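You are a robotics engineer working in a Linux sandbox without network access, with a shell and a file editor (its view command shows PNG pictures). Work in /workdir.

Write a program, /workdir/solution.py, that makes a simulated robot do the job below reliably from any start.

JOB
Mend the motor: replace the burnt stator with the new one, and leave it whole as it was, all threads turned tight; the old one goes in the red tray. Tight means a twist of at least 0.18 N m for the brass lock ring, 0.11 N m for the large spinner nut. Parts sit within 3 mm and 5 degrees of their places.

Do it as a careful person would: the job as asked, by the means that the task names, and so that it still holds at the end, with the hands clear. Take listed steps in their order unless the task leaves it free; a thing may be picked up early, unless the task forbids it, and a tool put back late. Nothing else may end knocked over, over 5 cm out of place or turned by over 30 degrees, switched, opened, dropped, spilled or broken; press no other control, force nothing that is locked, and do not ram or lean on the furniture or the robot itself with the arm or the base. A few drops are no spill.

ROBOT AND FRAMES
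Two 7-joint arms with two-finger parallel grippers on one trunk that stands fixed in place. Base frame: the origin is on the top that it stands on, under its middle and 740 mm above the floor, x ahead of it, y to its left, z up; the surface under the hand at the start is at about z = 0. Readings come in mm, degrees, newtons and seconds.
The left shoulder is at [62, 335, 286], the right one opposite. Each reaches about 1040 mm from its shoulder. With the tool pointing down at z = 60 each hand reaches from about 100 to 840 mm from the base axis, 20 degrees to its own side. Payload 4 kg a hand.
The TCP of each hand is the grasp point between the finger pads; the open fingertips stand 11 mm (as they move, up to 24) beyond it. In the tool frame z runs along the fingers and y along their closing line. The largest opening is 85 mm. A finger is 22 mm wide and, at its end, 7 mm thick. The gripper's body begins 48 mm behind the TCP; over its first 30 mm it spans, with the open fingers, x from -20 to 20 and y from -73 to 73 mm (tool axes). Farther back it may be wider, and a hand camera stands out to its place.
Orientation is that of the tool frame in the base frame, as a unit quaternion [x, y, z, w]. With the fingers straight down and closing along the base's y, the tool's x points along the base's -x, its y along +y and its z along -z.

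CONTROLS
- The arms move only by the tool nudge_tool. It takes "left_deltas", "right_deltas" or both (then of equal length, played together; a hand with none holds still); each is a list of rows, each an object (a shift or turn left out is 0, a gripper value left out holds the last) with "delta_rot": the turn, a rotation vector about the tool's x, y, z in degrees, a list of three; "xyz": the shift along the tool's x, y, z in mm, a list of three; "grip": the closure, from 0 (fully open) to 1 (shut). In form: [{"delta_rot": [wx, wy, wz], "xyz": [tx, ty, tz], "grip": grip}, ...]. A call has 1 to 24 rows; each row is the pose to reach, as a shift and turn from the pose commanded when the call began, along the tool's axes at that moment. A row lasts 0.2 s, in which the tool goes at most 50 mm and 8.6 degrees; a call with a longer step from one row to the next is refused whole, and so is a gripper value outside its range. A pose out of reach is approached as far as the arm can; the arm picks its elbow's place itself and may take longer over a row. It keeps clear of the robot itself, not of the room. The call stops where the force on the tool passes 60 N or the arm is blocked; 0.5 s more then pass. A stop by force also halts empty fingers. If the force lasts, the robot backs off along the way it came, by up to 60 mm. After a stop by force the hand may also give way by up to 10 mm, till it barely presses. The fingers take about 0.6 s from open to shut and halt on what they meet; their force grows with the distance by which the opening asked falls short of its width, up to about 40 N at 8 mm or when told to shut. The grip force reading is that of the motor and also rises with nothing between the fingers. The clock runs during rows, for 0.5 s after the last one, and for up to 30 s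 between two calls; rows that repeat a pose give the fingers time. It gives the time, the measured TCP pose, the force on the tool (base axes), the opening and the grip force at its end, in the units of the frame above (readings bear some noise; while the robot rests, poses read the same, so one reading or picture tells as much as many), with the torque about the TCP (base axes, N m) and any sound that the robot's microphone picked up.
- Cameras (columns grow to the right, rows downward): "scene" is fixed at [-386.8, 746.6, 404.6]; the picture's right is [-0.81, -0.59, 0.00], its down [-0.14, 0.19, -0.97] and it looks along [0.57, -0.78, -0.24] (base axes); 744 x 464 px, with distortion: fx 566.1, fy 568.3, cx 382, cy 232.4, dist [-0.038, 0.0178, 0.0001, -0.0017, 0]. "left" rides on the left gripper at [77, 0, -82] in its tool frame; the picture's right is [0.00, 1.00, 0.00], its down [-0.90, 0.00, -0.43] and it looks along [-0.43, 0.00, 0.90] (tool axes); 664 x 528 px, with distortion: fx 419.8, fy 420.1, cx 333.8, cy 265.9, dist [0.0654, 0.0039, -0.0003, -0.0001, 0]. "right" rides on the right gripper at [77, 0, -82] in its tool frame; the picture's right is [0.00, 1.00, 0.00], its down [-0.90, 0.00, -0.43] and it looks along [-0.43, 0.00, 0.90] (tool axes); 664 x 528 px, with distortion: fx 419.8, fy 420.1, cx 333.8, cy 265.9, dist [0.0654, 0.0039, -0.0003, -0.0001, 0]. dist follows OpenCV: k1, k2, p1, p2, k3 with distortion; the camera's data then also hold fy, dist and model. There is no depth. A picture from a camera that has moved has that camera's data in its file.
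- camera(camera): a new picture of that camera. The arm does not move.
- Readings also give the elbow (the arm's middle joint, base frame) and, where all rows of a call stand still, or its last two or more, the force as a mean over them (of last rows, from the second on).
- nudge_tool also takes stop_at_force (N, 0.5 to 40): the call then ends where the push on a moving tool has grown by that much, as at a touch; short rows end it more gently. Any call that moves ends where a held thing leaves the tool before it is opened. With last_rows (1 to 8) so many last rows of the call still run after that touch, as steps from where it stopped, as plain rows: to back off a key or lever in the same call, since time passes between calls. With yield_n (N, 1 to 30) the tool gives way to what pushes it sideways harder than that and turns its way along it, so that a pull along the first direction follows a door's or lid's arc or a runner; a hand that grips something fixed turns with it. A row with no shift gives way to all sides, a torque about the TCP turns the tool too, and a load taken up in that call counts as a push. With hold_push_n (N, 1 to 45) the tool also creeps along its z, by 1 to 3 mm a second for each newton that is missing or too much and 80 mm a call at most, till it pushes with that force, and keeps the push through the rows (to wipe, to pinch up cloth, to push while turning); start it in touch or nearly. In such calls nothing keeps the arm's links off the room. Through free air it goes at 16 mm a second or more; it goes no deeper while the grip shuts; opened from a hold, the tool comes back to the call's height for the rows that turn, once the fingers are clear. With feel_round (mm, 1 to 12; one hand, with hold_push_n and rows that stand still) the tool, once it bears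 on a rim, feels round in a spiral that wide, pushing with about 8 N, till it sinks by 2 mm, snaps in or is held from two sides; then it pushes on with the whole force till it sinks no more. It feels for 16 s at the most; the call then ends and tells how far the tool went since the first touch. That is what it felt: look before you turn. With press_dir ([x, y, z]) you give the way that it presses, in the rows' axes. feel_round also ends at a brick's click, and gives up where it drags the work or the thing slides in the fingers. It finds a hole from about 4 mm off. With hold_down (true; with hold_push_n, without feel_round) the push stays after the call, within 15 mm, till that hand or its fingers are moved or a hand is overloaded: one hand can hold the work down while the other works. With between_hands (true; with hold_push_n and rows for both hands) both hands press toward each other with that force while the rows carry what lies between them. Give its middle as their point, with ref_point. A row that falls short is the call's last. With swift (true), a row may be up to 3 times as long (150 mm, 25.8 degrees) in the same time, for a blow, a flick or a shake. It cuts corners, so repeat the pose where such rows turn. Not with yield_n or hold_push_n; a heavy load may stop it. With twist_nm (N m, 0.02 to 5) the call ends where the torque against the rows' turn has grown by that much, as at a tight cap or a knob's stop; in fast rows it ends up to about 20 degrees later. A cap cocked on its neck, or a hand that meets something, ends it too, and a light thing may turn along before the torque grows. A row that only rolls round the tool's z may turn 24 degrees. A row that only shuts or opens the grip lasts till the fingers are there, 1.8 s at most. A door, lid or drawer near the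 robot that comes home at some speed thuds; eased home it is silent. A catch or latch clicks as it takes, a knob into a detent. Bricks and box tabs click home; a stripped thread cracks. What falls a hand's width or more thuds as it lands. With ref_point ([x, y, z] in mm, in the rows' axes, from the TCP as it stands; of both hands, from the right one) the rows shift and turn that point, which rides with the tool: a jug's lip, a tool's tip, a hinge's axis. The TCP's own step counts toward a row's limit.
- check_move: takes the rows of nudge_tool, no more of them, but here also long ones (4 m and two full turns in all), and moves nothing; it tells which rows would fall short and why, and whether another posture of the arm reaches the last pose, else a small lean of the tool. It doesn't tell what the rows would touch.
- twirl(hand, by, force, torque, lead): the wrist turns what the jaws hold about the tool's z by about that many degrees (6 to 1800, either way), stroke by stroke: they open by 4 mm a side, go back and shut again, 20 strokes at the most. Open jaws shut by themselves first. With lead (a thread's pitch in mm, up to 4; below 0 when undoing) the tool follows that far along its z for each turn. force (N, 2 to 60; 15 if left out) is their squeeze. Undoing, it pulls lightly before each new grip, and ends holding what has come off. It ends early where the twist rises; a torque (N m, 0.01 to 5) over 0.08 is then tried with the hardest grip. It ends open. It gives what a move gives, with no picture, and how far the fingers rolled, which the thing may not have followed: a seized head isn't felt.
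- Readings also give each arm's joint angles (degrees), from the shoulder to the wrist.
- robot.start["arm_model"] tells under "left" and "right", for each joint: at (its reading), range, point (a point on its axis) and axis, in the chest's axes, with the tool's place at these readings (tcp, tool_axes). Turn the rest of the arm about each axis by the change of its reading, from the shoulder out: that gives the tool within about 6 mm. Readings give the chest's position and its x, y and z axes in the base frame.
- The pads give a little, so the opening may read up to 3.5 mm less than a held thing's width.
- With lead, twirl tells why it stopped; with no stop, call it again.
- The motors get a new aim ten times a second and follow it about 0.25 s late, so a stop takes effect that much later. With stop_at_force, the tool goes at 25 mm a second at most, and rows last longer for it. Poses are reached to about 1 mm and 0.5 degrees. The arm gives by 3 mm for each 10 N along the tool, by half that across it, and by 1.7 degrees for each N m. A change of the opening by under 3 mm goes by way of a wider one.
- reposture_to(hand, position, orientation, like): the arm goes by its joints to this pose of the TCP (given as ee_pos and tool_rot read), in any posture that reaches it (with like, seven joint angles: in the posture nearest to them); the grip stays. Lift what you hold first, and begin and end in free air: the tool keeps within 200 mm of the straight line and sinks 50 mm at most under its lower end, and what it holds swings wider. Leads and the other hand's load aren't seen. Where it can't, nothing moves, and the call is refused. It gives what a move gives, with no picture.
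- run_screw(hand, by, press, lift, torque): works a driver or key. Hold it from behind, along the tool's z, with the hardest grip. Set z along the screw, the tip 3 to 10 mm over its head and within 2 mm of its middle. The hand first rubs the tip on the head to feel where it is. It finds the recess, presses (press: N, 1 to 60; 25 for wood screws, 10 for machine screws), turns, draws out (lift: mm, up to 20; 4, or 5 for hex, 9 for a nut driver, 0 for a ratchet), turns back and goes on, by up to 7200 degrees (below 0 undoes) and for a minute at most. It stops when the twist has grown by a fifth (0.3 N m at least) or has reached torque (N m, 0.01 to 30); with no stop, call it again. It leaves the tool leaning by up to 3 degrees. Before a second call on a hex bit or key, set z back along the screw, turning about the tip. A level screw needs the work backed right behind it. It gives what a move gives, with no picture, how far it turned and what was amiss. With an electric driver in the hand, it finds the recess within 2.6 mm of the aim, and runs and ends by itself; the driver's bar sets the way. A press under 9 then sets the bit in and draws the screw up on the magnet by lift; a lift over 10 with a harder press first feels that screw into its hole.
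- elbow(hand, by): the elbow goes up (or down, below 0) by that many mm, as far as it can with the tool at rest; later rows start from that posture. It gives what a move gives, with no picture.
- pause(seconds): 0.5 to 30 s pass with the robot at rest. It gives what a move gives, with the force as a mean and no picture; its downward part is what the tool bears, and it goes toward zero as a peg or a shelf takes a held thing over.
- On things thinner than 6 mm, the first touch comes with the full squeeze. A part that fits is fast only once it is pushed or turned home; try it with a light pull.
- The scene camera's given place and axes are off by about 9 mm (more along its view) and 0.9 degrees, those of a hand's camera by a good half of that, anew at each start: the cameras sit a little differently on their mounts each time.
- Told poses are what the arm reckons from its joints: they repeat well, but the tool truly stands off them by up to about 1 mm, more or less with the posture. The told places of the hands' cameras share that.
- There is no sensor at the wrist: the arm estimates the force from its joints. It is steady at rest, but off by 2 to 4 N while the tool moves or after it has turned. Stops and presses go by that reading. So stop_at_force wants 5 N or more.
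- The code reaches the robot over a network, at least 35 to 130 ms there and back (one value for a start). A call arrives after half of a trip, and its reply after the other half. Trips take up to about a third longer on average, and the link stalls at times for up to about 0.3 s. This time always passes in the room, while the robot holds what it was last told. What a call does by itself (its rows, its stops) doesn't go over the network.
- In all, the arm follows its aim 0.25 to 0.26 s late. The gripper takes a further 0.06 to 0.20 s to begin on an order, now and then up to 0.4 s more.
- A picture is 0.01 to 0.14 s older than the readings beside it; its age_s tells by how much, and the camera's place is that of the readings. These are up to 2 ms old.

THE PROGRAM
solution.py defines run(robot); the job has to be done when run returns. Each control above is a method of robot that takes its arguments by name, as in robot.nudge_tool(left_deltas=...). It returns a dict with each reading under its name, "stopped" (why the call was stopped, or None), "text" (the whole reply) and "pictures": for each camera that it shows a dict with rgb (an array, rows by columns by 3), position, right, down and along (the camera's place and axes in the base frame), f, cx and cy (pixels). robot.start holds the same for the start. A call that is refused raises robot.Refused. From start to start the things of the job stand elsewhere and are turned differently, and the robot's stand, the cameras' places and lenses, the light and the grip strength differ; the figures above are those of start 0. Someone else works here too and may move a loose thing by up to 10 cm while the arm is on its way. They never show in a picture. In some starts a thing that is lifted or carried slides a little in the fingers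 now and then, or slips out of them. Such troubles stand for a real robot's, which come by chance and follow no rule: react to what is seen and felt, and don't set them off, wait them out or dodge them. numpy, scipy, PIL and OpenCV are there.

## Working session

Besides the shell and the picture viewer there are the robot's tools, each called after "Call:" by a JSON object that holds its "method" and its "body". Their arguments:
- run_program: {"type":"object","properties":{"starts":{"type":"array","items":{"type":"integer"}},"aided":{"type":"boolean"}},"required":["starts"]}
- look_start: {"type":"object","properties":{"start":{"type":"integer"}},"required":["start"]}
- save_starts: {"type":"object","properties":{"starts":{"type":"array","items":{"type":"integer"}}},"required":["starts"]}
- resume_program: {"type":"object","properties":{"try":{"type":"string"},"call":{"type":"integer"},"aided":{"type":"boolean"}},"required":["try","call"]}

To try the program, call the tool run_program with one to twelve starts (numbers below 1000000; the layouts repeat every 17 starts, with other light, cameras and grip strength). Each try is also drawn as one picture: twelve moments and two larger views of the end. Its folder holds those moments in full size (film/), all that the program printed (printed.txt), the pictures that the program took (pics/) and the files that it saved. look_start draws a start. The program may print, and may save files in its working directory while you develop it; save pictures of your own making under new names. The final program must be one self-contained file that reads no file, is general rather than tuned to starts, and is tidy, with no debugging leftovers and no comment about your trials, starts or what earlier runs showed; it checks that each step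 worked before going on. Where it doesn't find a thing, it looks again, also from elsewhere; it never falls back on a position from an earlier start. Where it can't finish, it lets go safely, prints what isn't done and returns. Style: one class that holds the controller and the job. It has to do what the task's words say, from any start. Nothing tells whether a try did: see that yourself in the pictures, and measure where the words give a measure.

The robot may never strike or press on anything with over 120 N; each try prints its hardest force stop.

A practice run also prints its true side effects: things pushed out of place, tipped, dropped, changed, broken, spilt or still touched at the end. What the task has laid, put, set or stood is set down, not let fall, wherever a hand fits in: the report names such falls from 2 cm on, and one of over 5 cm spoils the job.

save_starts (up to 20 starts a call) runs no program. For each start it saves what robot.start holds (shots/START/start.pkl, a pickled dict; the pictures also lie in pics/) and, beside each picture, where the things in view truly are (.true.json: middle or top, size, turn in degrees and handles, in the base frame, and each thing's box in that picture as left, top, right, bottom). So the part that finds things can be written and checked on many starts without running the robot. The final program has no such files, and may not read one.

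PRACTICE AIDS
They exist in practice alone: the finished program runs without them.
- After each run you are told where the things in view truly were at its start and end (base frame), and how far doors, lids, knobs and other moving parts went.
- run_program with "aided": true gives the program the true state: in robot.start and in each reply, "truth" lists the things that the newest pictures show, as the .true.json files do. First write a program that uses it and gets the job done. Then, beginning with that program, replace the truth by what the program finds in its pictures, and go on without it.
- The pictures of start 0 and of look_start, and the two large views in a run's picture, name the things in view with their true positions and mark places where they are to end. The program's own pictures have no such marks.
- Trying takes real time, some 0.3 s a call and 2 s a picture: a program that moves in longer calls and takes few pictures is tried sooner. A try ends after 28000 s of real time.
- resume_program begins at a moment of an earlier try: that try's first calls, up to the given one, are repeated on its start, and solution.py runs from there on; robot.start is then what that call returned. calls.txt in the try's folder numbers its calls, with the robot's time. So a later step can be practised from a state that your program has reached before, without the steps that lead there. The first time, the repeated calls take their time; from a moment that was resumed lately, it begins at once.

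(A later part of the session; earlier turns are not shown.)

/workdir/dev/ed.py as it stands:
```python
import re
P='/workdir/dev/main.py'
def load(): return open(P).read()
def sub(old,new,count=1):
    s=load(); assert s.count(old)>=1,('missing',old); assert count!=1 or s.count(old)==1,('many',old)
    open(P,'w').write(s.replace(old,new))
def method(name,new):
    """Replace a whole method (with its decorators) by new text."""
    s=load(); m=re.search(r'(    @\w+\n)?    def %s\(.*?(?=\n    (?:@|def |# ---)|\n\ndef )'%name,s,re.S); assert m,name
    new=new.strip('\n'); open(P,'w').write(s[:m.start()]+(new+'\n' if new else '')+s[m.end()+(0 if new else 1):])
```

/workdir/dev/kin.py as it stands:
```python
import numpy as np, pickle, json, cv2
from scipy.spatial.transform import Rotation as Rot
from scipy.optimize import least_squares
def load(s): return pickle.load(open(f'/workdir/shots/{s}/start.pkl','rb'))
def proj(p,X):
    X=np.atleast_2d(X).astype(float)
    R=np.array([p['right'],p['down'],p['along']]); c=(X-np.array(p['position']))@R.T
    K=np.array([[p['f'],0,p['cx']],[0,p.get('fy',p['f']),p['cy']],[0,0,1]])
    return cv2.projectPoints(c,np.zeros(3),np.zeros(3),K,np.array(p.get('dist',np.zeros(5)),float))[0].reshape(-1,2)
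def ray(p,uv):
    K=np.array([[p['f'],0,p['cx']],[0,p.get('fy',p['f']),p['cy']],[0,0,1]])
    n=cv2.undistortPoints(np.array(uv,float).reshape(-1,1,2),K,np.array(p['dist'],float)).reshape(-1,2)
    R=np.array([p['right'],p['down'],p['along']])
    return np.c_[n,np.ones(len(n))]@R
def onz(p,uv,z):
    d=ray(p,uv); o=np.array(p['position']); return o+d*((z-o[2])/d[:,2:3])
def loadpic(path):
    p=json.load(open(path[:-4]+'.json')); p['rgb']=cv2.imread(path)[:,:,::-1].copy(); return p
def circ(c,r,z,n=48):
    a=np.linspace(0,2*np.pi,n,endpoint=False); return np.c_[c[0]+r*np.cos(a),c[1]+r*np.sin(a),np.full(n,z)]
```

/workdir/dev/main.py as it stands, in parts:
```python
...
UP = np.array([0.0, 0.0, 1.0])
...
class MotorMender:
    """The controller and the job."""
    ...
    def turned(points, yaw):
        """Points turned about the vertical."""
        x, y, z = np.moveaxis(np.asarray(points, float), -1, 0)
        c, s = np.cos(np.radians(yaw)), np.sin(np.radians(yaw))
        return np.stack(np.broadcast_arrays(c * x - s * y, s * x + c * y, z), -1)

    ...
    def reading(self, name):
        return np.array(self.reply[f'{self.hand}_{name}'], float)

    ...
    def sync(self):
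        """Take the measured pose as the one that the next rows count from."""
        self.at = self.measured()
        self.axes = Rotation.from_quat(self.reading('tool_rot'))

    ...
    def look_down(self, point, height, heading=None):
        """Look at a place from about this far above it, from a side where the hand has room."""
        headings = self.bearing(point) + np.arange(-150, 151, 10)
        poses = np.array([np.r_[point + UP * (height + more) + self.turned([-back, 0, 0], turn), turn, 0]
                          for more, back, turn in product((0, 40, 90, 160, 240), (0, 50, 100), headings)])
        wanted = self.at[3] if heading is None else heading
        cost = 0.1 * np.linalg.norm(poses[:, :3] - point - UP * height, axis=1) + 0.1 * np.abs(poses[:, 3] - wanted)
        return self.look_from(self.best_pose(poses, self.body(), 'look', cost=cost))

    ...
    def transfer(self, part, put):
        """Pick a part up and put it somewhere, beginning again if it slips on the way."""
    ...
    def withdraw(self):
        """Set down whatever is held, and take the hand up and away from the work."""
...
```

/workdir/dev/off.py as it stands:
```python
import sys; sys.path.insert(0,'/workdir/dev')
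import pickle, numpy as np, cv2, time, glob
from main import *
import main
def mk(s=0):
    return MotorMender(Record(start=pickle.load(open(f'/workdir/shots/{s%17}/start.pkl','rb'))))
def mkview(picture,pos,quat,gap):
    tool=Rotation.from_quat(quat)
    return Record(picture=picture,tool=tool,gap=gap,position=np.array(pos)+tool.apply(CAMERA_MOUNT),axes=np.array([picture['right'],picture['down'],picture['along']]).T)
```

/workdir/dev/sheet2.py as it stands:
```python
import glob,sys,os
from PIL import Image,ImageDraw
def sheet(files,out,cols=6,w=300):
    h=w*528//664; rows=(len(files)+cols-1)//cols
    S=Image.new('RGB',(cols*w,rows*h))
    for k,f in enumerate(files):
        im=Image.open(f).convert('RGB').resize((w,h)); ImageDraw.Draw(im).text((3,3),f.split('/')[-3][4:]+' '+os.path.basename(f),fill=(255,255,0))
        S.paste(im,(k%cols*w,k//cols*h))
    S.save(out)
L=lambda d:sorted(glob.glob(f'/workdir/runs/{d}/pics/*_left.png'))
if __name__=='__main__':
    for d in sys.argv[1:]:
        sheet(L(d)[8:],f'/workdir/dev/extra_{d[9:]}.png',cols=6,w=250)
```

Call:
{"method": "run_program", "body": {"starts": [150,151,152,153,154,155,156,157,158,159,160,161]}}

```text
start 150: the program ran to its end; ended at 472 s after 251 calls; force stops 0; side effects: none; picture: runs/044_start150/film.png
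truly, at the start (base frame, mm): new stator middle [7.0, -202.0, 9.0], turned -58.0 degrees; long propeller middle [160.0, -200.0, 86.0], turned -75.0 degrees; blue washer middle [160.0, -200.0, 93.0], turned -90.0 degrees; rotor bell middle [160.0, -200.0, 71.0], turned -90.0 degrees; large spinner nut middle [160.0, -200.0, 108.0], turned -90.0 degrees; scrap top [409.0, 228.0, 4.0], turned 148.0 degrees; leaflet middle [435.0, -173.0, 133.0], turned -87.0 degrees; red tray middle [409.0, 228.0, 14.0], turned 148.0 degrees; orange wire reel middle [530.0, -760.0, 25.0], turned -90.0 degrees
truly, at the end (base frame, mm): new stator middle [160.0, -200.0, 48.0], turned -3.0 degrees; white spacer collar middle [161.0, -200.0, 60.0], turned -141.0 degrees; long propeller middle [160.0, -200.0, 86.0], turned -76.0 degrees; blue washer middle [160.0, -200.0, 93.0], turned -91.0 degrees; brass lock ring middle [160.0, -200.0, 67.0], turned -69.0 degrees; rotor bell middle [160.0, -200.0, 71.0], turned -91.0 degrees; large spinner nut middle [160.0, -200.0, 108.0], turned -90.0 degrees; burnt stator middle [409.0, 228.0, 13.0], turned -120.0 degrees; scrap top [409.0, 228.0, 4.0], turned 148.0 degrees; leaflet middle [435.0, -173.0, 133.0], turned -87.0 degrees
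The lock ring held 0.32 N m.
The spinner nut held 0.15 N m.
The motor is mended.

start 151: the program ran to its end; ended at 480 s after 253 calls; force stops 0; side effects: none; picture: runs/044_start151/film.png
truly, at the start (base frame, mm): new stator middle [41.0, -183.0, 9.0], turned 43.0 degrees; long propeller middle [160.0, -100.0, 86.0], turned -75.0 degrees; blue washer middle [160.0, -100.0, 93.0], turned -90.0 degrees; rotor bell middle [160.0, -100.0, 71.0], turned -90.0 degrees; large spinner nut middle [160.0, -100.0, 108.0], turned -90.0 degrees; scrap top [362.0, 287.0, 4.0], turned 138.0 degrees; leaflet middle [410.0, -64.0, 133.0], turned -83.0 degrees; red tray middle [362.0, 287.0, 14.0], turned 138.0 degrees
truly, at the end (base frame, mm): new stator middle [160.0, -100.0, 48.0], turned 109.0 degrees; white spacer collar middle [160.0, -100.0, 60.0], turned -56.0 degrees; long propeller middle [160.0, -100.0, 86.0], turned -76.0 degrees; blue washer middle [160.0, -100.0, 93.0], turned -91.0 degrees; brass lock ring middle [160.0, -100.0, 67.0], turned -34.0 degrees; rotor bell middle [160.0, -100.0, 71.0], turned -91.0 degrees; large spinner nut middle [160.0, -100.0, 108.0], turned -91.0 degrees; burnt stator middle [362.0, 288.0, 13.0], turned -121.0 degrees; leaflet middle [410.0, -64.0, 133.0], turned -83.0 degrees
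The lock ring held 0.23 N m.
The spinner nut held 0.15 N m.
The motor is mended.

start 152: the program ran to its end; ended at 537 s after 296 calls; force stops 0; side effects: none; picture: runs/044_start152/film.png
truly, at the start (base frame, mm): new stator middle [84.0, -185.0, 9.0], turned -66.0 degrees; long propeller middle [110.0, 50.0, 86.0], turned -75.0 degrees; blue washer middle [110.0, 50.0, 93.0], turned -90.0 degrees; rotor bell middle [110.0, 50.0, 71.0], turned -90.0 degrees; large spinner nut middle [110.0, 50.0, 108.0], turned -90.0 degrees; scrap top [330.0, 383.0, 4.0], turned -175.0 degrees; leaflet middle [291.0, 64.0, 133.0], turned -85.0 degrees; purple stock bin middle [450.0, 630.0, 35.0], turned -86.0 degrees; red tray middle [330.0, 383.0, 14.0], turned -175.0 degrees
truly, at the end (base frame, mm): new stator middle [110.0, 50.0, 48.0], turned -123.0 degrees; white spacer collar middle [111.0, 50.0, 60.0], turned -95.0 degrees; long propeller middle [110.0, 50.0, 86.0], turned -75.0 degrees; blue washer middle [110.0, 50.0, 93.0], turned -90.0 degrees; brass lock ring middle [110.0, 50.0, 67.0], turned 83.0 degrees; rotor bell middle [110.0, 50.0, 71.0], turned -90.0 degrees; large spinner nut middle [110.0, 50.0, 108.0], turned -90.0 degrees; leaflet middle [291.0, 64.0, 133.0], turned -85.0 degrees
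The lock ring held 0.51 N m.
The spinner nut held 0.15 N m.
The motor is mended.

start 153: the program ran to its end; ended at 449 s after 249 calls; force stops 0; side effects: none; picture: runs/044_start153/film.png
truly, at the start (base frame, mm): new stator middle [19.0, -188.0, 9.0], turned 93.0 degrees; long propeller middle [160.0, -100.0, 86.0], turned -75.0 degrees; blue washer middle [160.0, -100.0, 93.0], turned -90.0 degrees; rotor bell middle [160.0, -100.0, 71.0], turned -90.0 degrees; large spinner nut middle [160.0, -100.0, 108.0], turned -90.0 degrees; scrap top [395.0, 269.0, 4.0], turned 138.0 degrees; leaflet middle [382.0, -109.0, 133.0], turned -82.0 degrees; red tray middle [395.0, 269.0, 14.0], turned 138.0 degrees
truly, at the end (base frame, mm): new stator middle [160.0, -99.0, 48.0], turned 150.0 degrees; long propeller middle [160.0, -100.0, 86.0], turned -77.0 degrees; blue washer middle [160.0, -100.0, 93.0], turned -92.0 degrees; brass lock ring middle [160.0, -100.0, 67.0], turned 145.0 degrees; rotor bell middle [160.0, -100.0, 71.0], turned -92.0 degrees; large spinner nut middle [160.0, -100.0, 108.0], turned -91.0 degrees; burnt stator middle [397.0, 268.0, 13.0], turned -120.0 degrees; scrap top [395.0, 269.0, 4.0], turned 138.0 degrees; leaflet middle [382.0, -109.0, 133.0], turned -82.0 degrees
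The lock ring held 0.28 N m.
The spinner nut held 0.15 N m.
The motor is mended.

start 154: the program ran to its end; ended at 264 s after 136 calls; force stops 0; side effects: none; picture: runs/044_start154/film.png
truly, at the start (base frame, mm): new stator middle [-1.0, -220.0, 9.0], turned 156.0 degrees; long propeller middle [160.0, -100.0, 86.0], turned -75.0 degrees; blue washer middle [160.0, -100.0, 93.0], turned -90.0 degrees; rotor bell middle [160.0, -100.0, 71.0], turned -90.0 degrees; large spinner nut middle [160.0, -100.0, 108.0], turned -90.0 degrees; scrap top [388.0, 253.0, 4.0], turned 149.0 degrees; leaflet middle [327.0, -166.0, 133.0], turned -90.0 degrees; orange wire reel middle [530.0, -660.0, 25.0], turned -90.0 degrees; red tray middle [388.0, 253.0, 14.0], turned 149.0 degrees
truly, at the end (base frame, mm): new stator middle [-5.0, -307.0, 9.0], turned 136.0 degrees; white spacer collar middle [149.0, -230.0, 3.0], turned 10.0 degrees; long propeller middle [166.0, 57.0, 49.0], turned -75.0 degrees; blue washer middle [166.0, 57.0, 56.0], turned -90.0 degrees; brass lock ring middle [53.0, -151.0, 5.0], turned -4.0 degrees; rotor bell middle [166.0, 57.0, 34.0], turned -90.0 degrees; large spinner nut middle [166.0, 57.0, 71.0], turned -90.0 degrees; burnt stator middle [387.0, 254.0, 13.0], turned -121.0 degrees; scrap top [388.0, 253.0, 4.0], turned 149.0 degrees; leaflet middle [327.0, -166.0, 133.0], turned -90.0 degrees
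Stopped: there is no room to look. Not done: fit the new stator, fit the collar, fit the lock ring, tighten the lock ring, fit the rotor, tighten the spinner nut.

start 155: the program ran to its end; ended at 426 s after 242 calls; force stops 0; side effects: none; picture: runs/044_start155/film.png
truly, at the start (base frame, mm): new stator middle [233.0, -245.0, 9.0], turned 145.0 degrees; long propeller middle [160.0, -100.0, 86.0], turned -75.0 degrees; rotor bell middle [160.0, -100.0, 71.0], turned -90.0 degrees; large spinner nut middle [160.0, -100.0, 108.0], turned -90.0 degrees; scrap top [417.0, 235.0, 4.0], turned 175.0 degrees; leaflet middle [431.0, -95.0, 133.0], turned -95.0 degrees; orange wire reel middle [530.0, -660.0, 25.0], turned -90.0 degrees; red tray middle [417.0, 235.0, 14.0], turned 175.0 degrees
truly, at the end (base frame, mm): new stator middle [160.0, -100.0, 48.0], turned 72.0 degrees; white spacer collar middle [160.0, -100.0, 60.0], turned -100.0 degrees; long propeller middle [160.0, -100.0, 86.0], turned -76.0 degrees; blue washer middle [160.0, -100.0, 93.0], turned -91.0 degrees; brass lock ring middle [160.0, -100.0, 67.0], turned -17.0 degrees; rotor bell middle [160.0, -100.0, 71.0], turned -91.0 degrees; large spinner nut middle [160.0, -100.0, 108.0], turned -91.0 degrees; burnt stator middle [418.0, 235.0, 13.0], turned 60.0 degrees; scrap top [417.0, 235.0, 4.0], turned 175.0 degrees; leaflet middle [431.0, -95.0, 133.0], turned -95.0 degrees
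The lock ring held 0.50 N m.
The spinner nut held 0.15 N m.
The motor is mended.

start 156: the program ran to its end; ended at 493 s after 260 calls; force stops 0; side effects: none; picture: runs/044_start156/film.png
truly, at the start (base frame, mm): new stator middle [148.0, -181.0, 9.0], turned 175.0 degrees; long propeller middle [160.0, 0.0, 86.0], turned -75.0 degrees; blue washer middle [160.0, 0.0, 93.0], turned -90.0 degrees; brass lock ring middle [160.0, 0.0, 67.0], turned -90.0 degrees; rotor bell middle [160.0, 0.0, 71.0], turned -90.0 degrees; large spinner nut middle [160.0, 0.0, 108.0], turned -90.0 degrees; scrap top [353.0, 284.0, 4.0], turned 175.0 degrees; leaflet middle [422.0, -13.0, 133.0], turned -83.0 degrees; red tray middle [353.0, 284.0, 14.0], turned 175.0 degrees
truly, at the end (base frame, mm): new stator middle [160.0, 0.0, 48.0], turned -179.0 degrees; white spacer collar middle [160.0, 0.0, 60.0], turned -122.0 degrees; long propeller middle [160.0, 0.0, 86.0], turned -77.0 degrees; blue washer middle [160.0, 0.0, 93.0], turned -92.0 degrees; brass lock ring middle [160.0, 0.0, 67.0], turned -93.0 degrees; rotor bell middle [160.0, 0.0, 71.0], turned -92.0 degrees; large spinner nut middle [160.0, 0.0, 108.0], turned -92.0 degrees; burnt stator middle [353.0, 284.0, 13.0], turned 61.0 degrees; scrap top [353.0, 284.0, 4.0], turned 175.0 degrees; leaflet middle [422.0, -13.0, 133.0], turned -83.0 degrees; red tray middle [353.0, 284.0, 14.0], turned 175.0 degrees
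The lock ring held 0.43 N m.
The spinner nut held 0.15 N m.
The motor is mended.

start 157: the program ran to its end; ended at 444 s after 244 calls; force stops 0; side effects: none; picture: runs/044_start157/film.png
truly, at the start (base frame, mm): new stator middle [36.0, -190.0, 9.0], turned -73.0 degrees; long propeller middle [160.0, 0.0, 86.0], turned -75.0 degrees; blue washer middle [160.0, 0.0, 93.0], turned -90.0 degrees; rotor bell middle [160.0, 0.0, 71.0], turned -90.0 degrees; large spinner nut middle [160.0, 0.0, 108.0], turned -90.0 degrees; burnt stator middle [160.0, 0.0, 48.0], turned -90.0 degrees; scrap top [405.0, 252.0, 4.0], turned 139.0 degrees; leaflet middle [443.0, -114.0, 133.0], turned -84.0 degrees; red tray middle [405.0, 252.0, 14.0], turned 139.0 degrees
truly, at the end (base frame, mm): new stator middle [160.0, 0.0, 48.0], turned -3.0 degrees; white spacer collar middle [160.0, 0.0, 60.0], turned -112.0 degrees; long propeller middle [160.0, 0.0, 86.0], turned -76.0 degrees; blue washer middle [160.0, 0.0, 93.0], turned -91.0 degrees; brass lock ring middle [160.0, 0.0, 67.0], turned -66.0 degrees; rotor bell middle [160.0, 0.0, 71.0], turned -91.0 degrees; large spinner nut middle [160.0, 0.0, 108.0], turned -91.0 degrees; leaflet middle [443.0, -114.0, 133.0], turned -84.0 degrees; red tray middle [405.0, 252.0, 14.0], turned 139.0 degrees
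The lock ring held 0.30 N m.
The spinner nut held 0.15 N m.
The motor is mended.

start 158: the program ran to its end; ended at 474 s after 262 calls; force stops 0; side effects: none; picture: runs/044_start158/film.png
truly, at the start (base frame, mm): new stator middle [214.0, -268.0, 9.0], turned 24.0 degrees; long propeller middle [160.0, -100.0, 86.0], turned -75.0 degrees; blue washer middle [160.0, -100.0, 93.0], turned -90.0 degrees; rotor bell middle [160.0, -100.0, 71.0], turned -90.0 degrees; large spinner nut middle [160.0, -100.0, 108.0], turned -90.0 degrees; scrap top [417.0, 265.0, 4.0], turned 134.0 degrees; leaflet middle [408.0, -210.0, 133.0], turned -98.0 degrees; red tray middle [417.0, 265.0, 14.0], turned 134.0 degrees; orange wire reel middle [530.0, -660.0, 25.0], turned -90.0 degrees
truly, at the end (base frame, mm): new stator middle [160.0, -100.0, 48.0], turned 42.0 degrees; long propeller middle [160.0, -100.0, 86.0], turned -76.0 degrees; blue washer middle [160.0, -100.0, 93.0], turned -91.0 degrees; brass lock ring middle [160.0, -100.0, 67.0], turned -19.0 degrees; rotor bell middle [160.0, -100.0, 71.0], turned -91.0 degrees; large spinner nut middle [160.0, -100.0, 108.0], turned -91.0 degrees; burnt stator middle [417.0, 264.0, 13.0], turned -120.0 degrees; scrap top [417.0, 265.0, 4.0], turned 134.0 degrees; leaflet middle [408.0, -210.0, 133.0], turned -98.0 degrees
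The lock ring held 0.50 N m.
The spinner nut held 0.15 N m.
The motor is mended.

start 159: the program ran to its end; ended at 502 s after 303 calls; force stops 0; side effects: none; picture: runs/044_start159/film.png
truly, at the start (base frame, mm): new stator middle [85.0, -239.0, 9.0], turned -104.0 degrees; long propeller middle [110.0, -50.0, 86.0], turned -75.0 degrees; blue washer middle [110.0, -50.0, 93.0], turned -90.0 degrees; rotor bell middle [110.0, -50.0, 71.0], turned -90.0 degrees; large spinner nut middle [110.0, -50.0, 108.0], turned -90.0 degrees; scrap top [331.0, 305.0, 4.0], turned 139.0 degrees; leaflet middle [403.0, -47.0, 133.0], turned -73.0 degrees; orange wire reel middle [480.0, -610.0, 25.0], turned -90.0 degrees; red tray middle [331.0, 305.0, 14.0], turned 139.0 degrees
truly, at the end (base frame, mm): new stator middle [110.0, -50.0, 48.0], turned 131.0 degrees; white spacer collar middle [110.0, -50.0, 60.0], turned -142.0 degrees; long propeller middle [110.0, -50.0, 86.0], turned -76.0 degrees; blue washer middle [110.0, -50.0, 93.0], turned -91.0 degrees; brass lock ring middle [110.0, -50.0, 67.0], turned -68.0 degrees; rotor bell middle [110.0, -50.0, 71.0], turned -91.0 degrees; large spinner nut middle [110.0, -50.0, 108.0], turned -91.0 degrees; burnt stator middle [331.0, 306.0, 13.0], turned 31.0 degrees; scrap top [331.0, 305.0, 4.0], turned 139.0 degrees; leaflet middle [403.0, -47.0, 133.0], turned -73.0 degrees
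The lock ring held 0.30 N m.
The spinner nut held 0.15 N m.
The motor is mended.

start 160: the program ran to its end; ended at 501 s after 268 calls; force stops 0; side effects: none; picture: runs/044_start160/film.png
truly, at the start (base frame, mm): new stator middle [21.0, -212.0, 9.0], turned 48.0 degrees; long propeller middle [160.0, 0.0, 86.0], turned -75.0 degrees; blue washer middle [160.0, 0.0, 93.0], turned -90.0 degrees; rotor bell middle [160.0, 0.0, 71.0], turned -90.0 degrees; large spinner nut middle [160.0, 0.0, 108.0], turned -90.0 degrees; scrap top [438.0, 409.0, 4.0], turned -162.0 degrees; leaflet middle [370.0, 14.0, 133.0], turned -96.0 degrees
truly, at the end (base frame, mm): new stator middle [160.0, 0.0, 48.0], turned -179.0 degrees; white spacer collar middle [160.0, 0.0, 60.0], turned -121.0 degrees; long propeller middle [160.0, 0.0, 86.0], turned -76.0 degrees; blue washer middle [160.0, 0.0, 93.0], turned -91.0 degrees; brass lock ring middle [160.0, 0.0, 67.0], turned -121.0 degrees; rotor bell middle [160.0, 0.0, 71.0], turned -91.0 degrees; large spinner nut middle [160.0, 0.0, 108.0], turned -91.0 degrees; burnt stator middle [436.0, 409.0, 13.0], turned -90.0 degrees; scrap top [438.0, 409.0, 4.0], turned -162.0 degrees; leaflet middle [370.0, 14.0, 133.0], turned -96.0 degrees
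The lock ring held 0.24 N m.
The spinner nut held 0.15 N m.
The motor is mended.

start 161: the program ran to its end; ended at 488 s after 266 calls; force stops 0; side effects: none; picture: runs/044_start161/film.png
truly, at the start (base frame, mm): new stator middle [119.0, -231.0, 9.0], turned -96.0 degrees; long propeller middle [160.0, 0.0, 86.0], turned -75.0 degrees; blue washer middle [160.0, 0.0, 93.0], turned -90.0 degrees; rotor bell middle [160.0, 0.0, 71.0], turned -90.0 degrees; large spinner nut middle [160.0, 0.0, 108.0], turned -90.0 degrees; burnt stator middle [160.0, 0.0, 48.0], turned -90.0 degrees; scrap top [358.0, 402.0, 4.0], turned 176.0 degrees; leaflet middle [397.0, -32.0, 133.0], turned -93.0 degrees; red tray middle [358.0, 402.0, 14.0], turned 176.0 degrees; purple stock bin middle [500.0, 580.0, 35.0], turned -86.0 degrees
truly, at the end (base frame, mm): new stator middle [160.0, 0.0, 48.0], turned -176.0 degrees; white spacer collar middle [160.0, 0.0, 60.0], turned -121.0 degrees; long propeller middle [160.0, 0.0, 86.0], turned -77.0 degrees; blue washer middle [160.0, 0.0, 93.0], turned -92.0 degrees; brass lock ring middle [160.0, 0.0, 67.0], turned -10.0 degrees; rotor bell middle [160.0, 0.0, 71.0], turned -92.0 degrees; large spinner nut middle [160.0, 0.0, 108.0], turned -91.0 degrees; leaflet middle [397.0, -32.0, 133.0], turned -93.0 degrees
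The lock ring held 0.24 N m.
The spinner nut held 0.15 N m.
The motor is mended.
```

View /workdir/runs/044_start154/film.png

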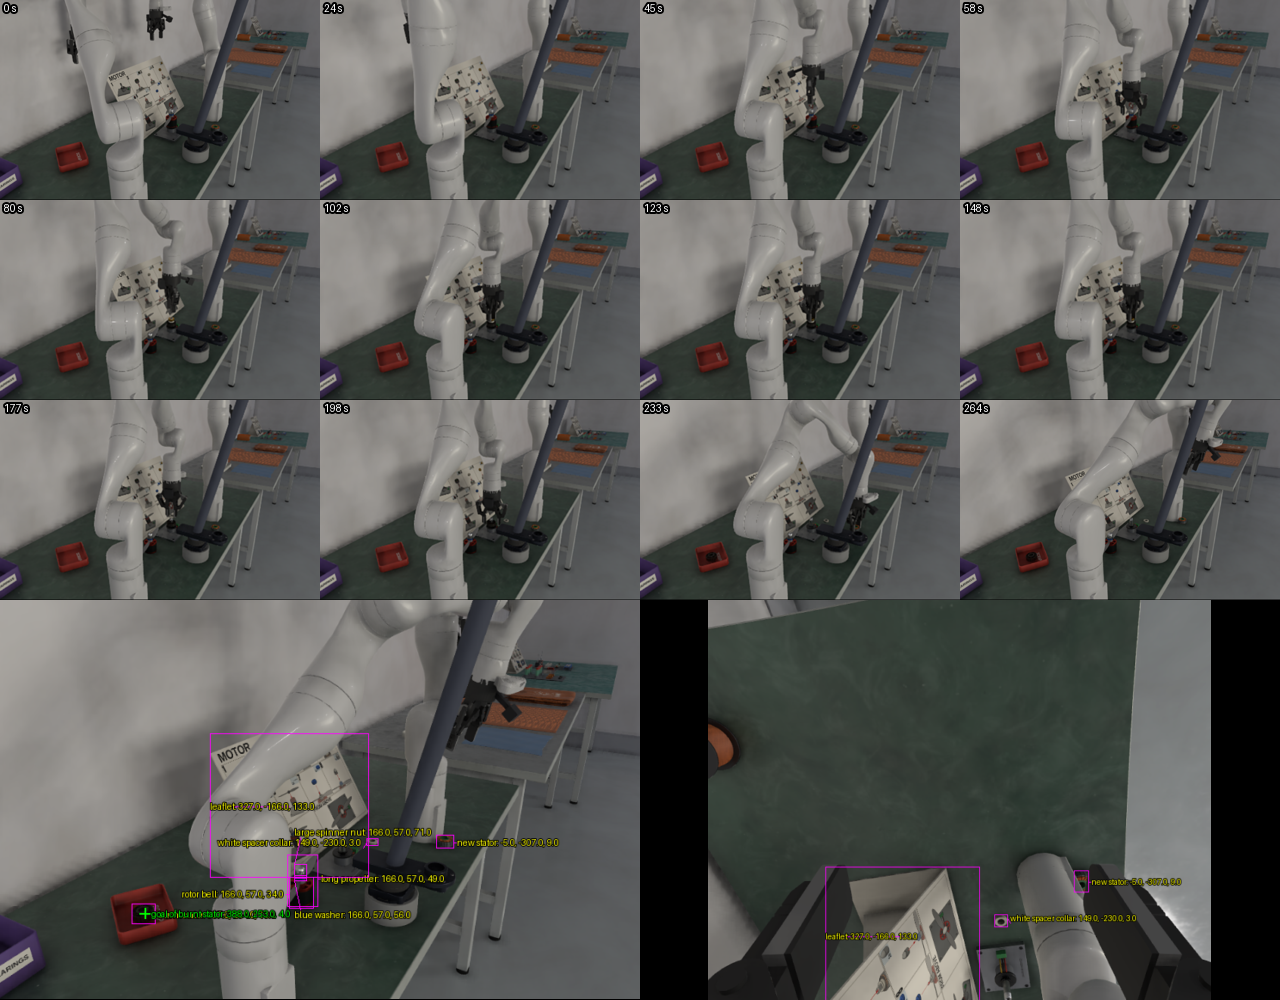

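```bash
cd /workdir && python3 dev/sheet2.py 044_start154 && tail -22 runs/044_start154/calls.txt | cut -c1-200; for d in runs/044_*; do echo $d $(ls $d/pics/*.png | wc -l); done; cat dev/mc.py; cat dev/cover.py | head -40
```

```text
115 227.0 s nudge_tool
116 227.1 s camera
117 229.1 s nudge_tool
118 231.7 s nudge_tool
119 233.3 s nudge_tool
120 233.4 s camera
121 236.4 s nudge_tool
122 237.4 s nudge_tool
123 239.2 s nudge_tool
124 240.6 s nudge_tool
125 244.5 s nudge_tool
126 244.6 s camera
127 249.0 s nudge_tool
128 249.1 s camera
129 251.2 s nudge_tool
130 254.9 s nudge_tool
131 258.7 s nudge_tool
132 258.8 s camera
133 259.7 s nudge_tool
134 260.9 s nudge_tool
135 262.0 s nudge_tool
136 264.1 s nudge_tool
runs/044_start150 35
runs/044_start151 35
runs/044_start152 35
runs/044_start153 37
runs/044_start154 24
runs/044_start155 35
runs/044_start156 39
runs/044_start157 35
runs/044_start158 39
runs/044_start159 37
runs/044_start160 35
runs/044_start161 42
"""Move the part that is about to be picked, and see whether the planning still gets through."""
from sim import *
import io,contextlib,copy
class S(Sim):
    def transfer(s,part,put):
        if put==s.put_on_post: s.states.append((part.name,[copy.deepcopy(p) for p in s.parts],s.at.copy(),s.axes,dict(s.robot.r),s.rotor_grip))
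        return super().transfer(part,put)
def job(s):
    f=Fake(pickle.load(open(f'/workdir/shots/{s}/start.pkl','rb'))); m=S(f); f.m=m; m.L=layout(s); m.puts=[]; m.snap=None; m.notes=[]; m.states=[]
    o=io.StringIO()
    with contextlib.redirect_stdout(o): m.run()
    out=[f'{s} '+o.getvalue().splitlines()[-1][:60]+' '.join(f'{n}{p}' for n,p in m.puts[:3])+' '+'; '.join(m.notes)]; g=np.random.default_rng(s); tally=[]
    for name,parts,at,axes,r,rg in m.states:
        for k in range(N):
            for p,q in zip(m.parts,parts): vars(p).update(copy.deepcopy(vars(q)))
            m.at,m.axes,f.r,m.rotor_grip,m.held,m.gap=at.copy(),axes,dict(r),rg,None,50
            part=next(p for p in m.parts if p.name==name); h=m.relief([name,'bracket'])[0]; room=ndimage.distance_transform_edt((h==0)&m.bare)*2+2
            for _ in range(500):
                q=part.foot+m.turned([g.uniform(50,100),0,0],g.uniform(0,360)); pts=[q]
                if part is m.rotor: pts=[q+m.turned([a,0,0],part.yaw) for a in (-80,-40,0,40,80)]
                if all(room[tuple(((p[:2]-MAP_CORNER)/2).astype(int))]>part.radius+8 for p in pts): break
            else: continue
            part.foot=q; m.notes=[]
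            try:
                if k<FULL: Sim.transfer(m,part,m.put_on_post)
                else:
                    pose,gap=m.plan_grip(part)
                    if abs(pose[4])>11 or gap<m.opening(part): Sim.transfer(m,part,m.put_on_post)
                tally.append((name,1))
            except RuntimeError as e: out.append(f'   {name} {q[:2]} {e}'); tally.append((name,0))
    return out,tally
N,FULL=10,1
if __name__=='__main__':
    from multiprocessing import Pool
    from collections import Counter
    cv2.setNumThreads(0)
    with Pool(2) as P: R=P.map(job,[int(a) for a in sys.argv[1:]] or range(17),1)
    for o,_ in R: print('\n'.join(o))
    print(sorted(Counter(sum([t for _,t in R],[])).items()))
from sim import *
def job(s):
    f=Fake(pickle.load(open(f'/workdir/shots/{s}/start.pkl','rb'))); m=Sim(f); f.m=m; L=m.L=layout(s)
    m.motor=Record(centre=L['long propeller'][0],yaw=0); m.tray=Record(centre=L['red tray'][0],yaw=L['red tray'][1])
    m.leaflet=Record(centre=L['leaflet'][0]+m.turned([-96.5,0,0],L['leaflet'][1]+90),yaw=L['leaflet'][1]+90)
    m.note_mounted(m.fresh); maps=m.relief(); p=m.collar; p.foot=np.zeros(3)
    sets=[('left',(0,),14),('left',(-10,-20,-30,10,20),14),('left',(0,-10,-20,-30,-40,-50,10,20,30,40),8),('right',(0,-10,-20,-30,-40,10,20,30),8)]
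    base=[m.grasp_poses(p,np.arange(-150,151,10),t) for _,t,_ in sets]; bodies=[m.hand_points(25+g) for _,_,g in sets]
    X=np.arange(-100,451,10); Y=np.arange(-400,451,10); im=np.zeros((len(X),len(Y),3),np.uint8)
    for i,x in enumerate(X):
        for j,y in enumerate(Y):
            foot=m.grounded(np.array([x,y,0.])); c=((foot[:2]-MAP_CORNER)/2).astype(int)
            if maps[3][c[0],c[1]]>foot[2]+.1 and not (maps[3][c[0],c[1]]>100 and abs(y)<40 and x<100 and np.hypot(x,y)>62): im[i,j]=90; continue
            im[i,j]=(0,0,255)
            for k,(h,_,_) in enumerate(sets):
                m.hand=h; b=m.bearing(foot); P=base[k].copy(); P[:,:3]=m.turned(P[:,:3],b)+foot; P[:,3]+=b
                P=P[m.reachable(P)]
                if len(P) and (m.lowest(P,bodies[k],maps,0)<=P[:,2]).any(): im[i,j]=[(0,120,0),(0,200,0),(0,230,230),(255,120,0)][k]; break
    return cv2.resize(im[::-1,::-1],None,fx=5,fy=5,interpolation=cv2.INTER_NEAREST)
if __name__=='__main__':
    m=mk(0); m.collar.foot=np.zeros(3)
    for t in (-30,0,30):
        P=m.grasp_poses(m.collar,[0],[t])[0]; np.set_printoptions(precision=1); print(P,m.frame(P).apply([[11,0,23.8],[-11,0,23.8]])+P[:3])
    from multiprocessing import Pool
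    with Pool(2) as P: ims=P.map(job,[0,3,6,13,14,16])
    cv2.imwrite('/workdir/pics/a.png',np.vstack([np.hstack(ims[:3]),np.hstack(ims[3:])]))
```

View /workdir/dev/extra_154.png

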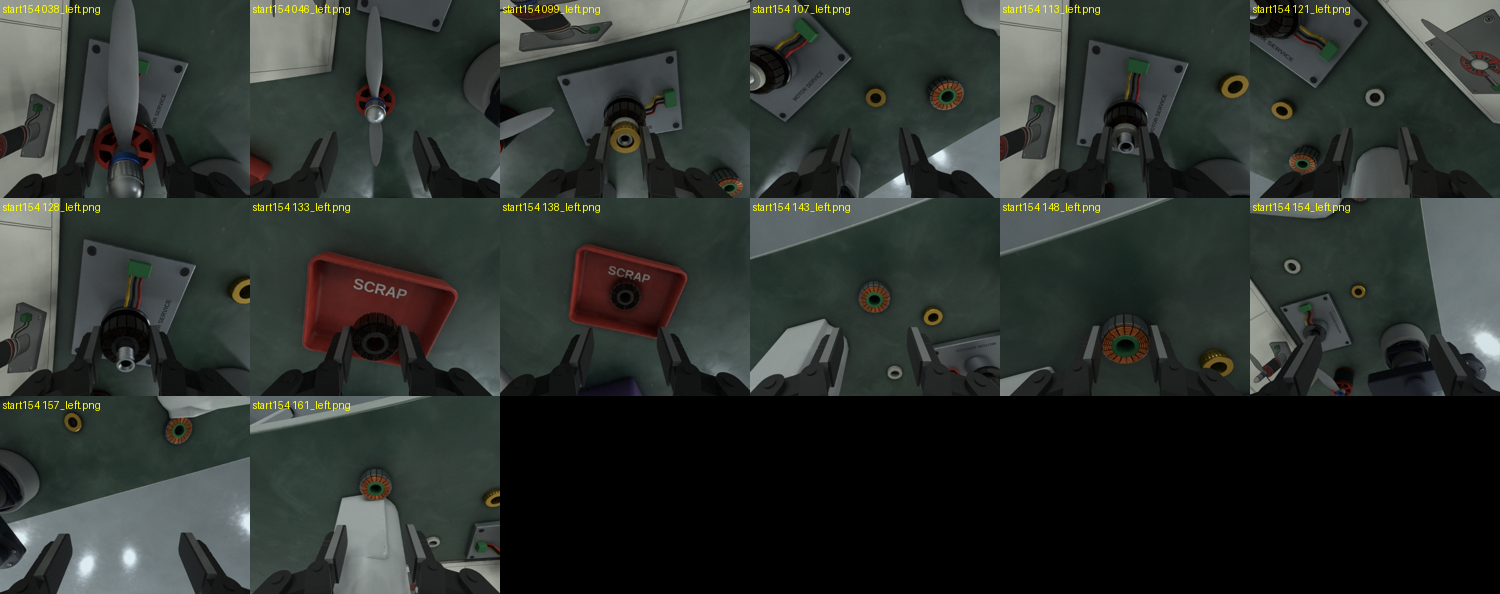

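```bash
cd /workdir/dev && cat replay.py && ls ../runs/044_start154 ../runs/044_start154/pics | head -70 | tr '\n' ' '; cat ../runs/044_start154/pics/161_left.json | head -c 900
```

```text
from off import *
from kin import loadpic
np.set_printoptions(precision=1,suppress=True,linewidth=220)
def load_run(name):
    L=pickle.load(open(f'/workdir/runs/{name}/log.pkl','rb')); m=mk(int(name.split('start')[1]))
    for k,v in L['state'].items(): setattr(m,k,v)
    files=sorted(f for f in glob.glob(f'/workdir/runs/{name}/pics/*.png') if '/000_' not in f)
    def view(i):
        v=dict(L['views'][i]); v['picture']=dict(v['picture'],rgb=cv2.imread(files[i])[:,:,::-1].copy()); return Record(**v)
    return m,L,view
def part_of(m,n): return next(p for p in m.parts if p.name==n)
def crop(m,v,c,half=25,cell=.25,mark=None,r=None,text=''):
    im=m.colours(v,m.patch(c,half,cell))[0]; im=(255*np.clip(im/220,0,1)**.7).astype(np.uint8)[:,:,::-1].copy()
    if mark is not None:
        o=(mark-c)[:2]/cell+half/cell
        for a in np.arange(0,6.28,.3): cv2.circle(im,(int(o[1]+r/cell*np.cos(a)),int(o[0]+r/cell*np.sin(a))),1,(0,0,255),-1)
    cv2.putText(im,text,(2,12),0,.4,(0,255,255),1); return im
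def sheet(ims,cols=6,out='/workdir/pics/a.png'):
    ims=list(ims)+[ims[0]*0]*(-len(ims)%cols); cv2.imwrite(out,np.vstack([np.hstack(ims[i:i+cols]) for i in range(0,len(ims),cols)]))
../runs/044_start154: calls.txt film film.png pics printed.txt solution.py  ../runs/044_start154/pics: 000_left.json 000_left.png 000_right.json 000_right.png 000_scene.json 000_scene.png 011_left.json 011_left.png 015_left.json 015_left.png 018_left.json 018_left.png 022_left.json 022_left.png 025_left.json 025_left.png 027_left.json 027_left.png 030_left.json 030_left.png 038_left.json 038_left.png 046_left.json 046_left.png 099_left.json 099_left.png 107_left.json 107_left.png 113_left.json 113_left.png 121_left.json 121_left.png 128_left.json 128_left.png 133_left.json 133_left.png 138_left.json 138_left.png 143_left.json 143_left.png 148_left.json 148_left.png 154_left.json 154_left.png 157_left.json 157_left.png 161_left.json 161_left.png {"position": [-114.3, -287.7, 170.6], "right": [0.1867, 0.9824, 0.0013], "down": [0.7486, -0.143, 0.6473], "along": [0.6362, -0.1199, -0.7622], "f": 419.8, "cx": 333.8, "cy": 265.9, "fy": 420.1, "dist": [0.0654, 0.0039, -0.0003, -0.0001, 0], "model": "radial", "age_s": 0.024}
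```

View /workdir/runs/044_start154/pics/161_left.png

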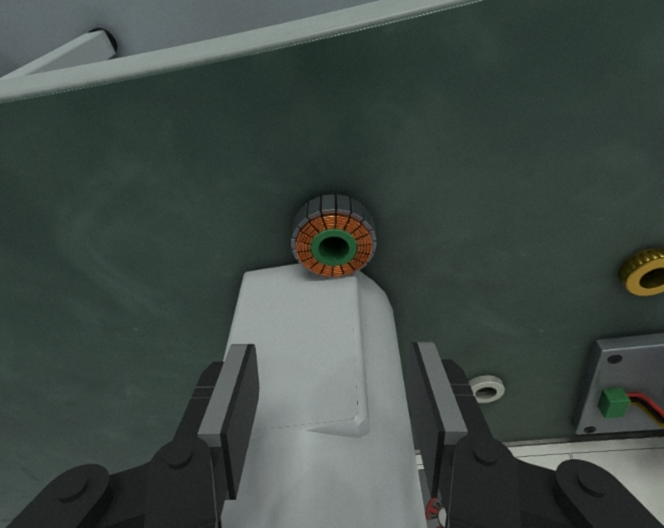

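```bash
cd /workdir/dev && python3 - <<'EOF'
from ed import *
sub("""        poses = np.array([np.r_[point + UP * (height + more) + self.turned([-back, 0, 0], turn), turn, 0]
                          for more, back, turn in product((0, 40, 90, 160, 240), (0, 50, 100), headings)])
""","""        shifts = product((0, -50, -100, -160), (0, -110, 110), np.add(height, (0, 40, 90, 160, 240)))
        poses = np.array([np.r_[point + self.turned(shift, turn), turn, 0] for shift, turn in product(shifts, headings)])
""")
EOF
awk 'length>120' main.py; cat main.py wrap.py > ../solution.py
```

```text
        poses = np.array([np.r_[point + self.turned(shift, turn), turn, 0] for shift, turn in product(shifts, headings)])
```

Call:
{"method": "run_program", "body": {"starts": [154], "aided": true}}

```text
start 154: the program ran to its end; ended at 450 s after 240 calls; force stops 0; side effects: none; picture: runs/045_start154/film.png
truly, at the start (base frame, mm): new stator middle [-1.0, -220.0, 9.0], turned 156.0 degrees; long propeller middle [160.0, -100.0, 86.0], turned -75.0 degrees; blue washer middle [160.0, -100.0, 93.0], turned -90.0 degrees; rotor bell middle [160.0, -100.0, 71.0], turned -90.0 degrees; large spinner nut middle [160.0, -100.0, 108.0], turned -90.0 degrees; scrap top [388.0, 253.0, 4.0], turned 149.0 degrees; leaflet middle [327.0, -166.0, 133.0], turned -90.0 degrees; orange wire reel middle [530.0, -660.0, 25.0], turned -90.0 degrees; red tray middle [388.0, 253.0, 14.0], turned 149.0 degrees
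truly, at the end (base frame, mm): new stator middle [160.0, -100.0, 48.0], turned -90.0 degrees; white spacer collar middle [160.0, -99.0, 60.0], turned -49.0 degrees; long propeller middle [160.0, -100.0, 86.0], turned -76.0 degrees; blue washer middle [160.0, -100.0, 93.0], turned -91.0 degrees; brass lock ring middle [160.0, -100.0, 67.0], turned -16.0 degrees; rotor bell middle [160.0, -100.0, 71.0], turned -91.0 degrees; large spinner nut middle [160.0, -100.0, 108.0], turned -90.0 degrees; burnt stator middle [388.0, 254.0, 13.0], turned -121.0 degrees; scrap top [388.0, 253.0, 4.0], turned 149.0 degrees; leaflet middle [327.0, -166.0, 133.0], turned -90.0 degrees
The lock ring held 0.28 N m.
The spinner nut held 0.15 N m.
The motor is mended.
calls 240 pics 32 cpu 29
```

```bash
cd /workdir/dev && python3 - <<'EOF'
from ed import *
sub("""        poses = np.array([np.r_[point + self.turned(shift, turn), turn, 0] for shift, turn in product(shifts, headings)])
""","""        poses = np.array([(*point + self.turned(shift, turn), turn, 0) for shift, turn in product(shifts, headings)])
""")
import pickle,numpy as np
st=pickle.load(open('/workdir/runs/045_start154/log.pkl','rb'))['state']
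def r(v):
    if hasattr(v,'centre'): return f'Record(centre=np.array({v.centre.tolist()}), yaw={float(v.yaw)})'
    return f'np.array({np.asarray(v).tolist()})'
open('e11.py','w').write(f'''

def _run(s):
    s.sync()
'''+''.join(f'    s.{k} = {r(v)}\n' for k,v in st.items())+'''    s.first_yaw = float(s.first_yaw); s.rotor_grip = 0; s.gap = float(s.reading('finger_gap'))
    s.rotor.foot, s.rotor.yaw = np.array([166., 57, 0]), -75.
    s.ring.foot, s.collar.foot, s.burnt.foot = np.array([53., -151, 0]), np.array([149., -230, 0]), np.array([387., 254, 4])
    s.fresh.foot = np.array([-5., -307, 0]); s.fresh.chamfer_limit = s.fresh.chamfer
    x, y = s.cells[..., 0], s.cells[..., 1]
    s.bare = (x > -80) & (x < 560); s.wall = 570
    try: s.transfer(s.fresh, s.put_on_post)
    finally: s.withdraw()
MotorMender.run = _run
''')
EOF
awk 'length>120' main.py; cat main.py e11.py wrap.py > ../solution.py
```

```text
(no output)
```

Call:
{"method": "resume_program", "body": {"try": "044_start154", "call": 131, "aided": true}}

```text
start 154: the program ran to its end; ended at 268 s after 8 calls; force stops 0; side effects: none; picture: runs/046_start154/film.png
truly, at the start (base frame, mm): new stator middle [-1.0, -220.0, 9.0], turned 156.0 degrees; long propeller middle [160.0, -100.0, 86.0], turned -75.0 degrees; blue washer middle [160.0, -100.0, 93.0], turned -90.0 degrees; rotor bell middle [160.0, -100.0, 71.0], turned -90.0 degrees; large spinner nut middle [160.0, -100.0, 108.0], turned -90.0 degrees; scrap top [388.0, 253.0, 4.0], turned 149.0 degrees; leaflet middle [327.0, -166.0, 133.0], turned -90.0 degrees; orange wire reel middle [530.0, -660.0, 25.0], turned -90.0 degrees; red tray middle [388.0, 253.0, 14.0], turned 149.0 degrees
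truly, at the end (base frame, mm): new stator middle [-5.0, -307.0, 9.0], turned 136.0 degrees; white spacer collar middle [149.0, -230.0, 3.0], turned 10.0 degrees; long propeller middle [166.0, 57.0, 49.0], turned -75.0 degrees; blue washer middle [166.0, 57.0, 56.0], turned -90.0 degrees; rotor bell middle [166.0, 57.0, 34.0], turned -90.0 degrees; large spinner nut middle [166.0, 57.0, 71.0], turned -90.0 degrees; burnt stator middle [387.0, 254.0, 13.0], turned -121.0 degrees; scrap top [388.0, 253.0, 4.0], turned 149.0 degrees; leaflet middle [327.0, -166.0, 133.0], turned -90.0 degrees
(most recent call last):
  File "solution.py", line 1410, in run
    try: d.run()
         ~~~~~^^
  File "solution.py", line 1358, in _run
    try: s.transfer(s.fresh, s.put_on_post)
         ~~~~~~~~~~^^^^^^^^^^^^^^^^^^^^^^^^
  File "solution.py", line 1402, in f
    r = getattr(MotorMender, name)(s, *a, **k)
  File "solution.py", line 1296, in transfer
    if not pick(part):
           ~~~~^^^^^^
  File "solution.py", line 1402, in f
    r = getattr(MotorMender, name)(s, *a, **k)
  File "solution.py", line 987, in pick_loose
    pose = self.find_close(part)
  File "solution.py", line 970, in find_close
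    view = self.look_from(pose + RAISE * LOOK_HEIGHT)
  File "solution.py", line 713, in look_from
    self.travel(pose)
    ~~~~~~~~~~~^^^^^^
  File "solution.py", line 438, in travel
    raise RuntimeError('the arm was stopped on its way')
RuntimeError: the arm was stopped on its way

calls 8 pics 0 cpu 1
```

```bash
cd /workdir/runs && cut -c1-330 046_start154/log.txt | sed -e 's/Tz.*gap/gap/' | head -20; cat ../dev/kin.py | head -60
```

```text
> transfer new stator f
> pick_loose new stator
> best_pose    
< best_pose [ -18.  -303.3   26.5 -195.8  -15. ]
1 nudge l 1  t 260.4 [-19.4, -304.9, 111.2] az 169.2 F [1.0, -1.9, -0.5] gap 48.4 gf 0.0 q [95, 58, -24, 55, 37, 75, 71]
2 nudge l 2  t 261.6 [-19.1, -304.1, 111.8] az 167.8 F [1.6, -2.3, 0.9] gap 48.4 gf 0.1 q [94, 58, -25, 56, 37, 75, 72] left hand out of reach, approached as far as the arm can: row 1 (row 1: the arm would meet the other arm; short by 1.0 mm and 3.0 degrees)
3 nudge l 3  t 262.4 [-19.2, -304.1, 111.7] az 167.8 F [1.5, -2.0, 0.8] gap 48.4 gf 0.1 q [94, 58, -25, 56, 37, 75, 72] left hand out of reach, approached as far as the arm can: row 1 (row 1: the arm would meet the other arm; short by 15.0 mm and 4.0 degrees)
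4 nudge l 2  t 263.2 [-19.2, -304.1, 111.7] az 167.8 F [2.0, -2.4, 1.0] gap 48.4 gf 0.1 q [94, 58, -25, 56, 37, 75, 72] left hand out of reach, approached as far as the arm can: row 1 (row 1: the arm would meet the other arm; short by 1.0 mm and 4.0 degrees)
5 nudge l 3  t 263.9 [-19.2, -304.2, 111.7] az 167.8 F [2.0, -2.3, 1.2] gap 48.4 gf 0.1 q [94, 58, -25, 56, 37, 75, 72] left hand out of reach, approached as far as the arm can: row 1 (row 1: the arm would meet the other arm; short by 15.0 mm and 4.0 degrees)
6 nudge l 2  t 264.8 [-19.2, -304.2, 111.7] az 167.8 F [2.0, -2.3, 1.2] gap 48.4 gf 0.0 q [94, 58, -25, 56, 37, 75, 72] left hand out of reach, approached as far as the arm can: row 1 (row 1: the arm would meet the other arm; short by 2.0 mm and 4.0 degrees)
7 nudge l 3  t 265.5 [-19.2, -304.1, 111.7] az 167.8 F [1.9, -2.2, 1.2] gap 48.4 gf 0.0 q [94, 58, -25, 56, 37, 75, 72] left hand out of reach, approached as far as the arm can: row 1 (row 1: the arm would meet the other arm; short by 15.0 mm and 4.0 degrees)
> withdraw
8 nudge l 7  t 267.5 [-19.2, -303.8, 260.0] az 167.8 F [0.6, -1.4, 1.3] gap 48.4 gf 0.0 q [96, 52, -26, 39, 35, 94, 81]
import numpy as np, pickle, json, cv2
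from scipy.spatial.transform import Rotation as Rot
from scipy.optimize import least_squares
def load(s): return pickle.load(open(f'/workdir/shots/{s}/start.pkl','rb'))
def proj(p,X):
    X=np.atleast_2d(X).astype(float)
    R=np.array([p['right'],p['down'],p['along']]); c=(X-np.array(p['position']))@R.T
    K=np.array([[p['f'],0,p['cx']],[0,p.get('fy',p['f']),p['cy']],[0,0,1]])
    return cv2.projectPoints(c,np.zeros(3),np.zeros(3),K,np.array(p.get('dist',np.zeros(5)),float))[0].reshape(-1,2)
def ray(p,uv):
    K=np.array([[p['f'],0,p['cx']],[0,p.get('fy',p['f']),p['cy']],[0,0,1]])
    n=cv2.undistortPoints(np.array(uv,float).reshape(-1,1,2),K,np.array(p['dist'],float)).reshape(-1,2)
    R=np.array([p['right'],p['down'],p['along']])
    return np.c_[n,np.ones(len(n))]@R
def onz(p,uv,z):
    d=ray(p,uv); o=np.array(p['position']); return o+d*((z-o[2])/d[:,2:3])
def loadpic(path):
    p=json.load(open(path[:-4]+'.json')); p['rgb']=cv2.imread(path)[:,:,::-1].copy(); return p
def circ(c,r,z,n=48):
    a=np.linspace(0,2*np.pi,n,endpoint=False); return np.c_[c[0]+r*np.cos(a),c[1]+r*np.sin(a),np.full(n,z)]
```

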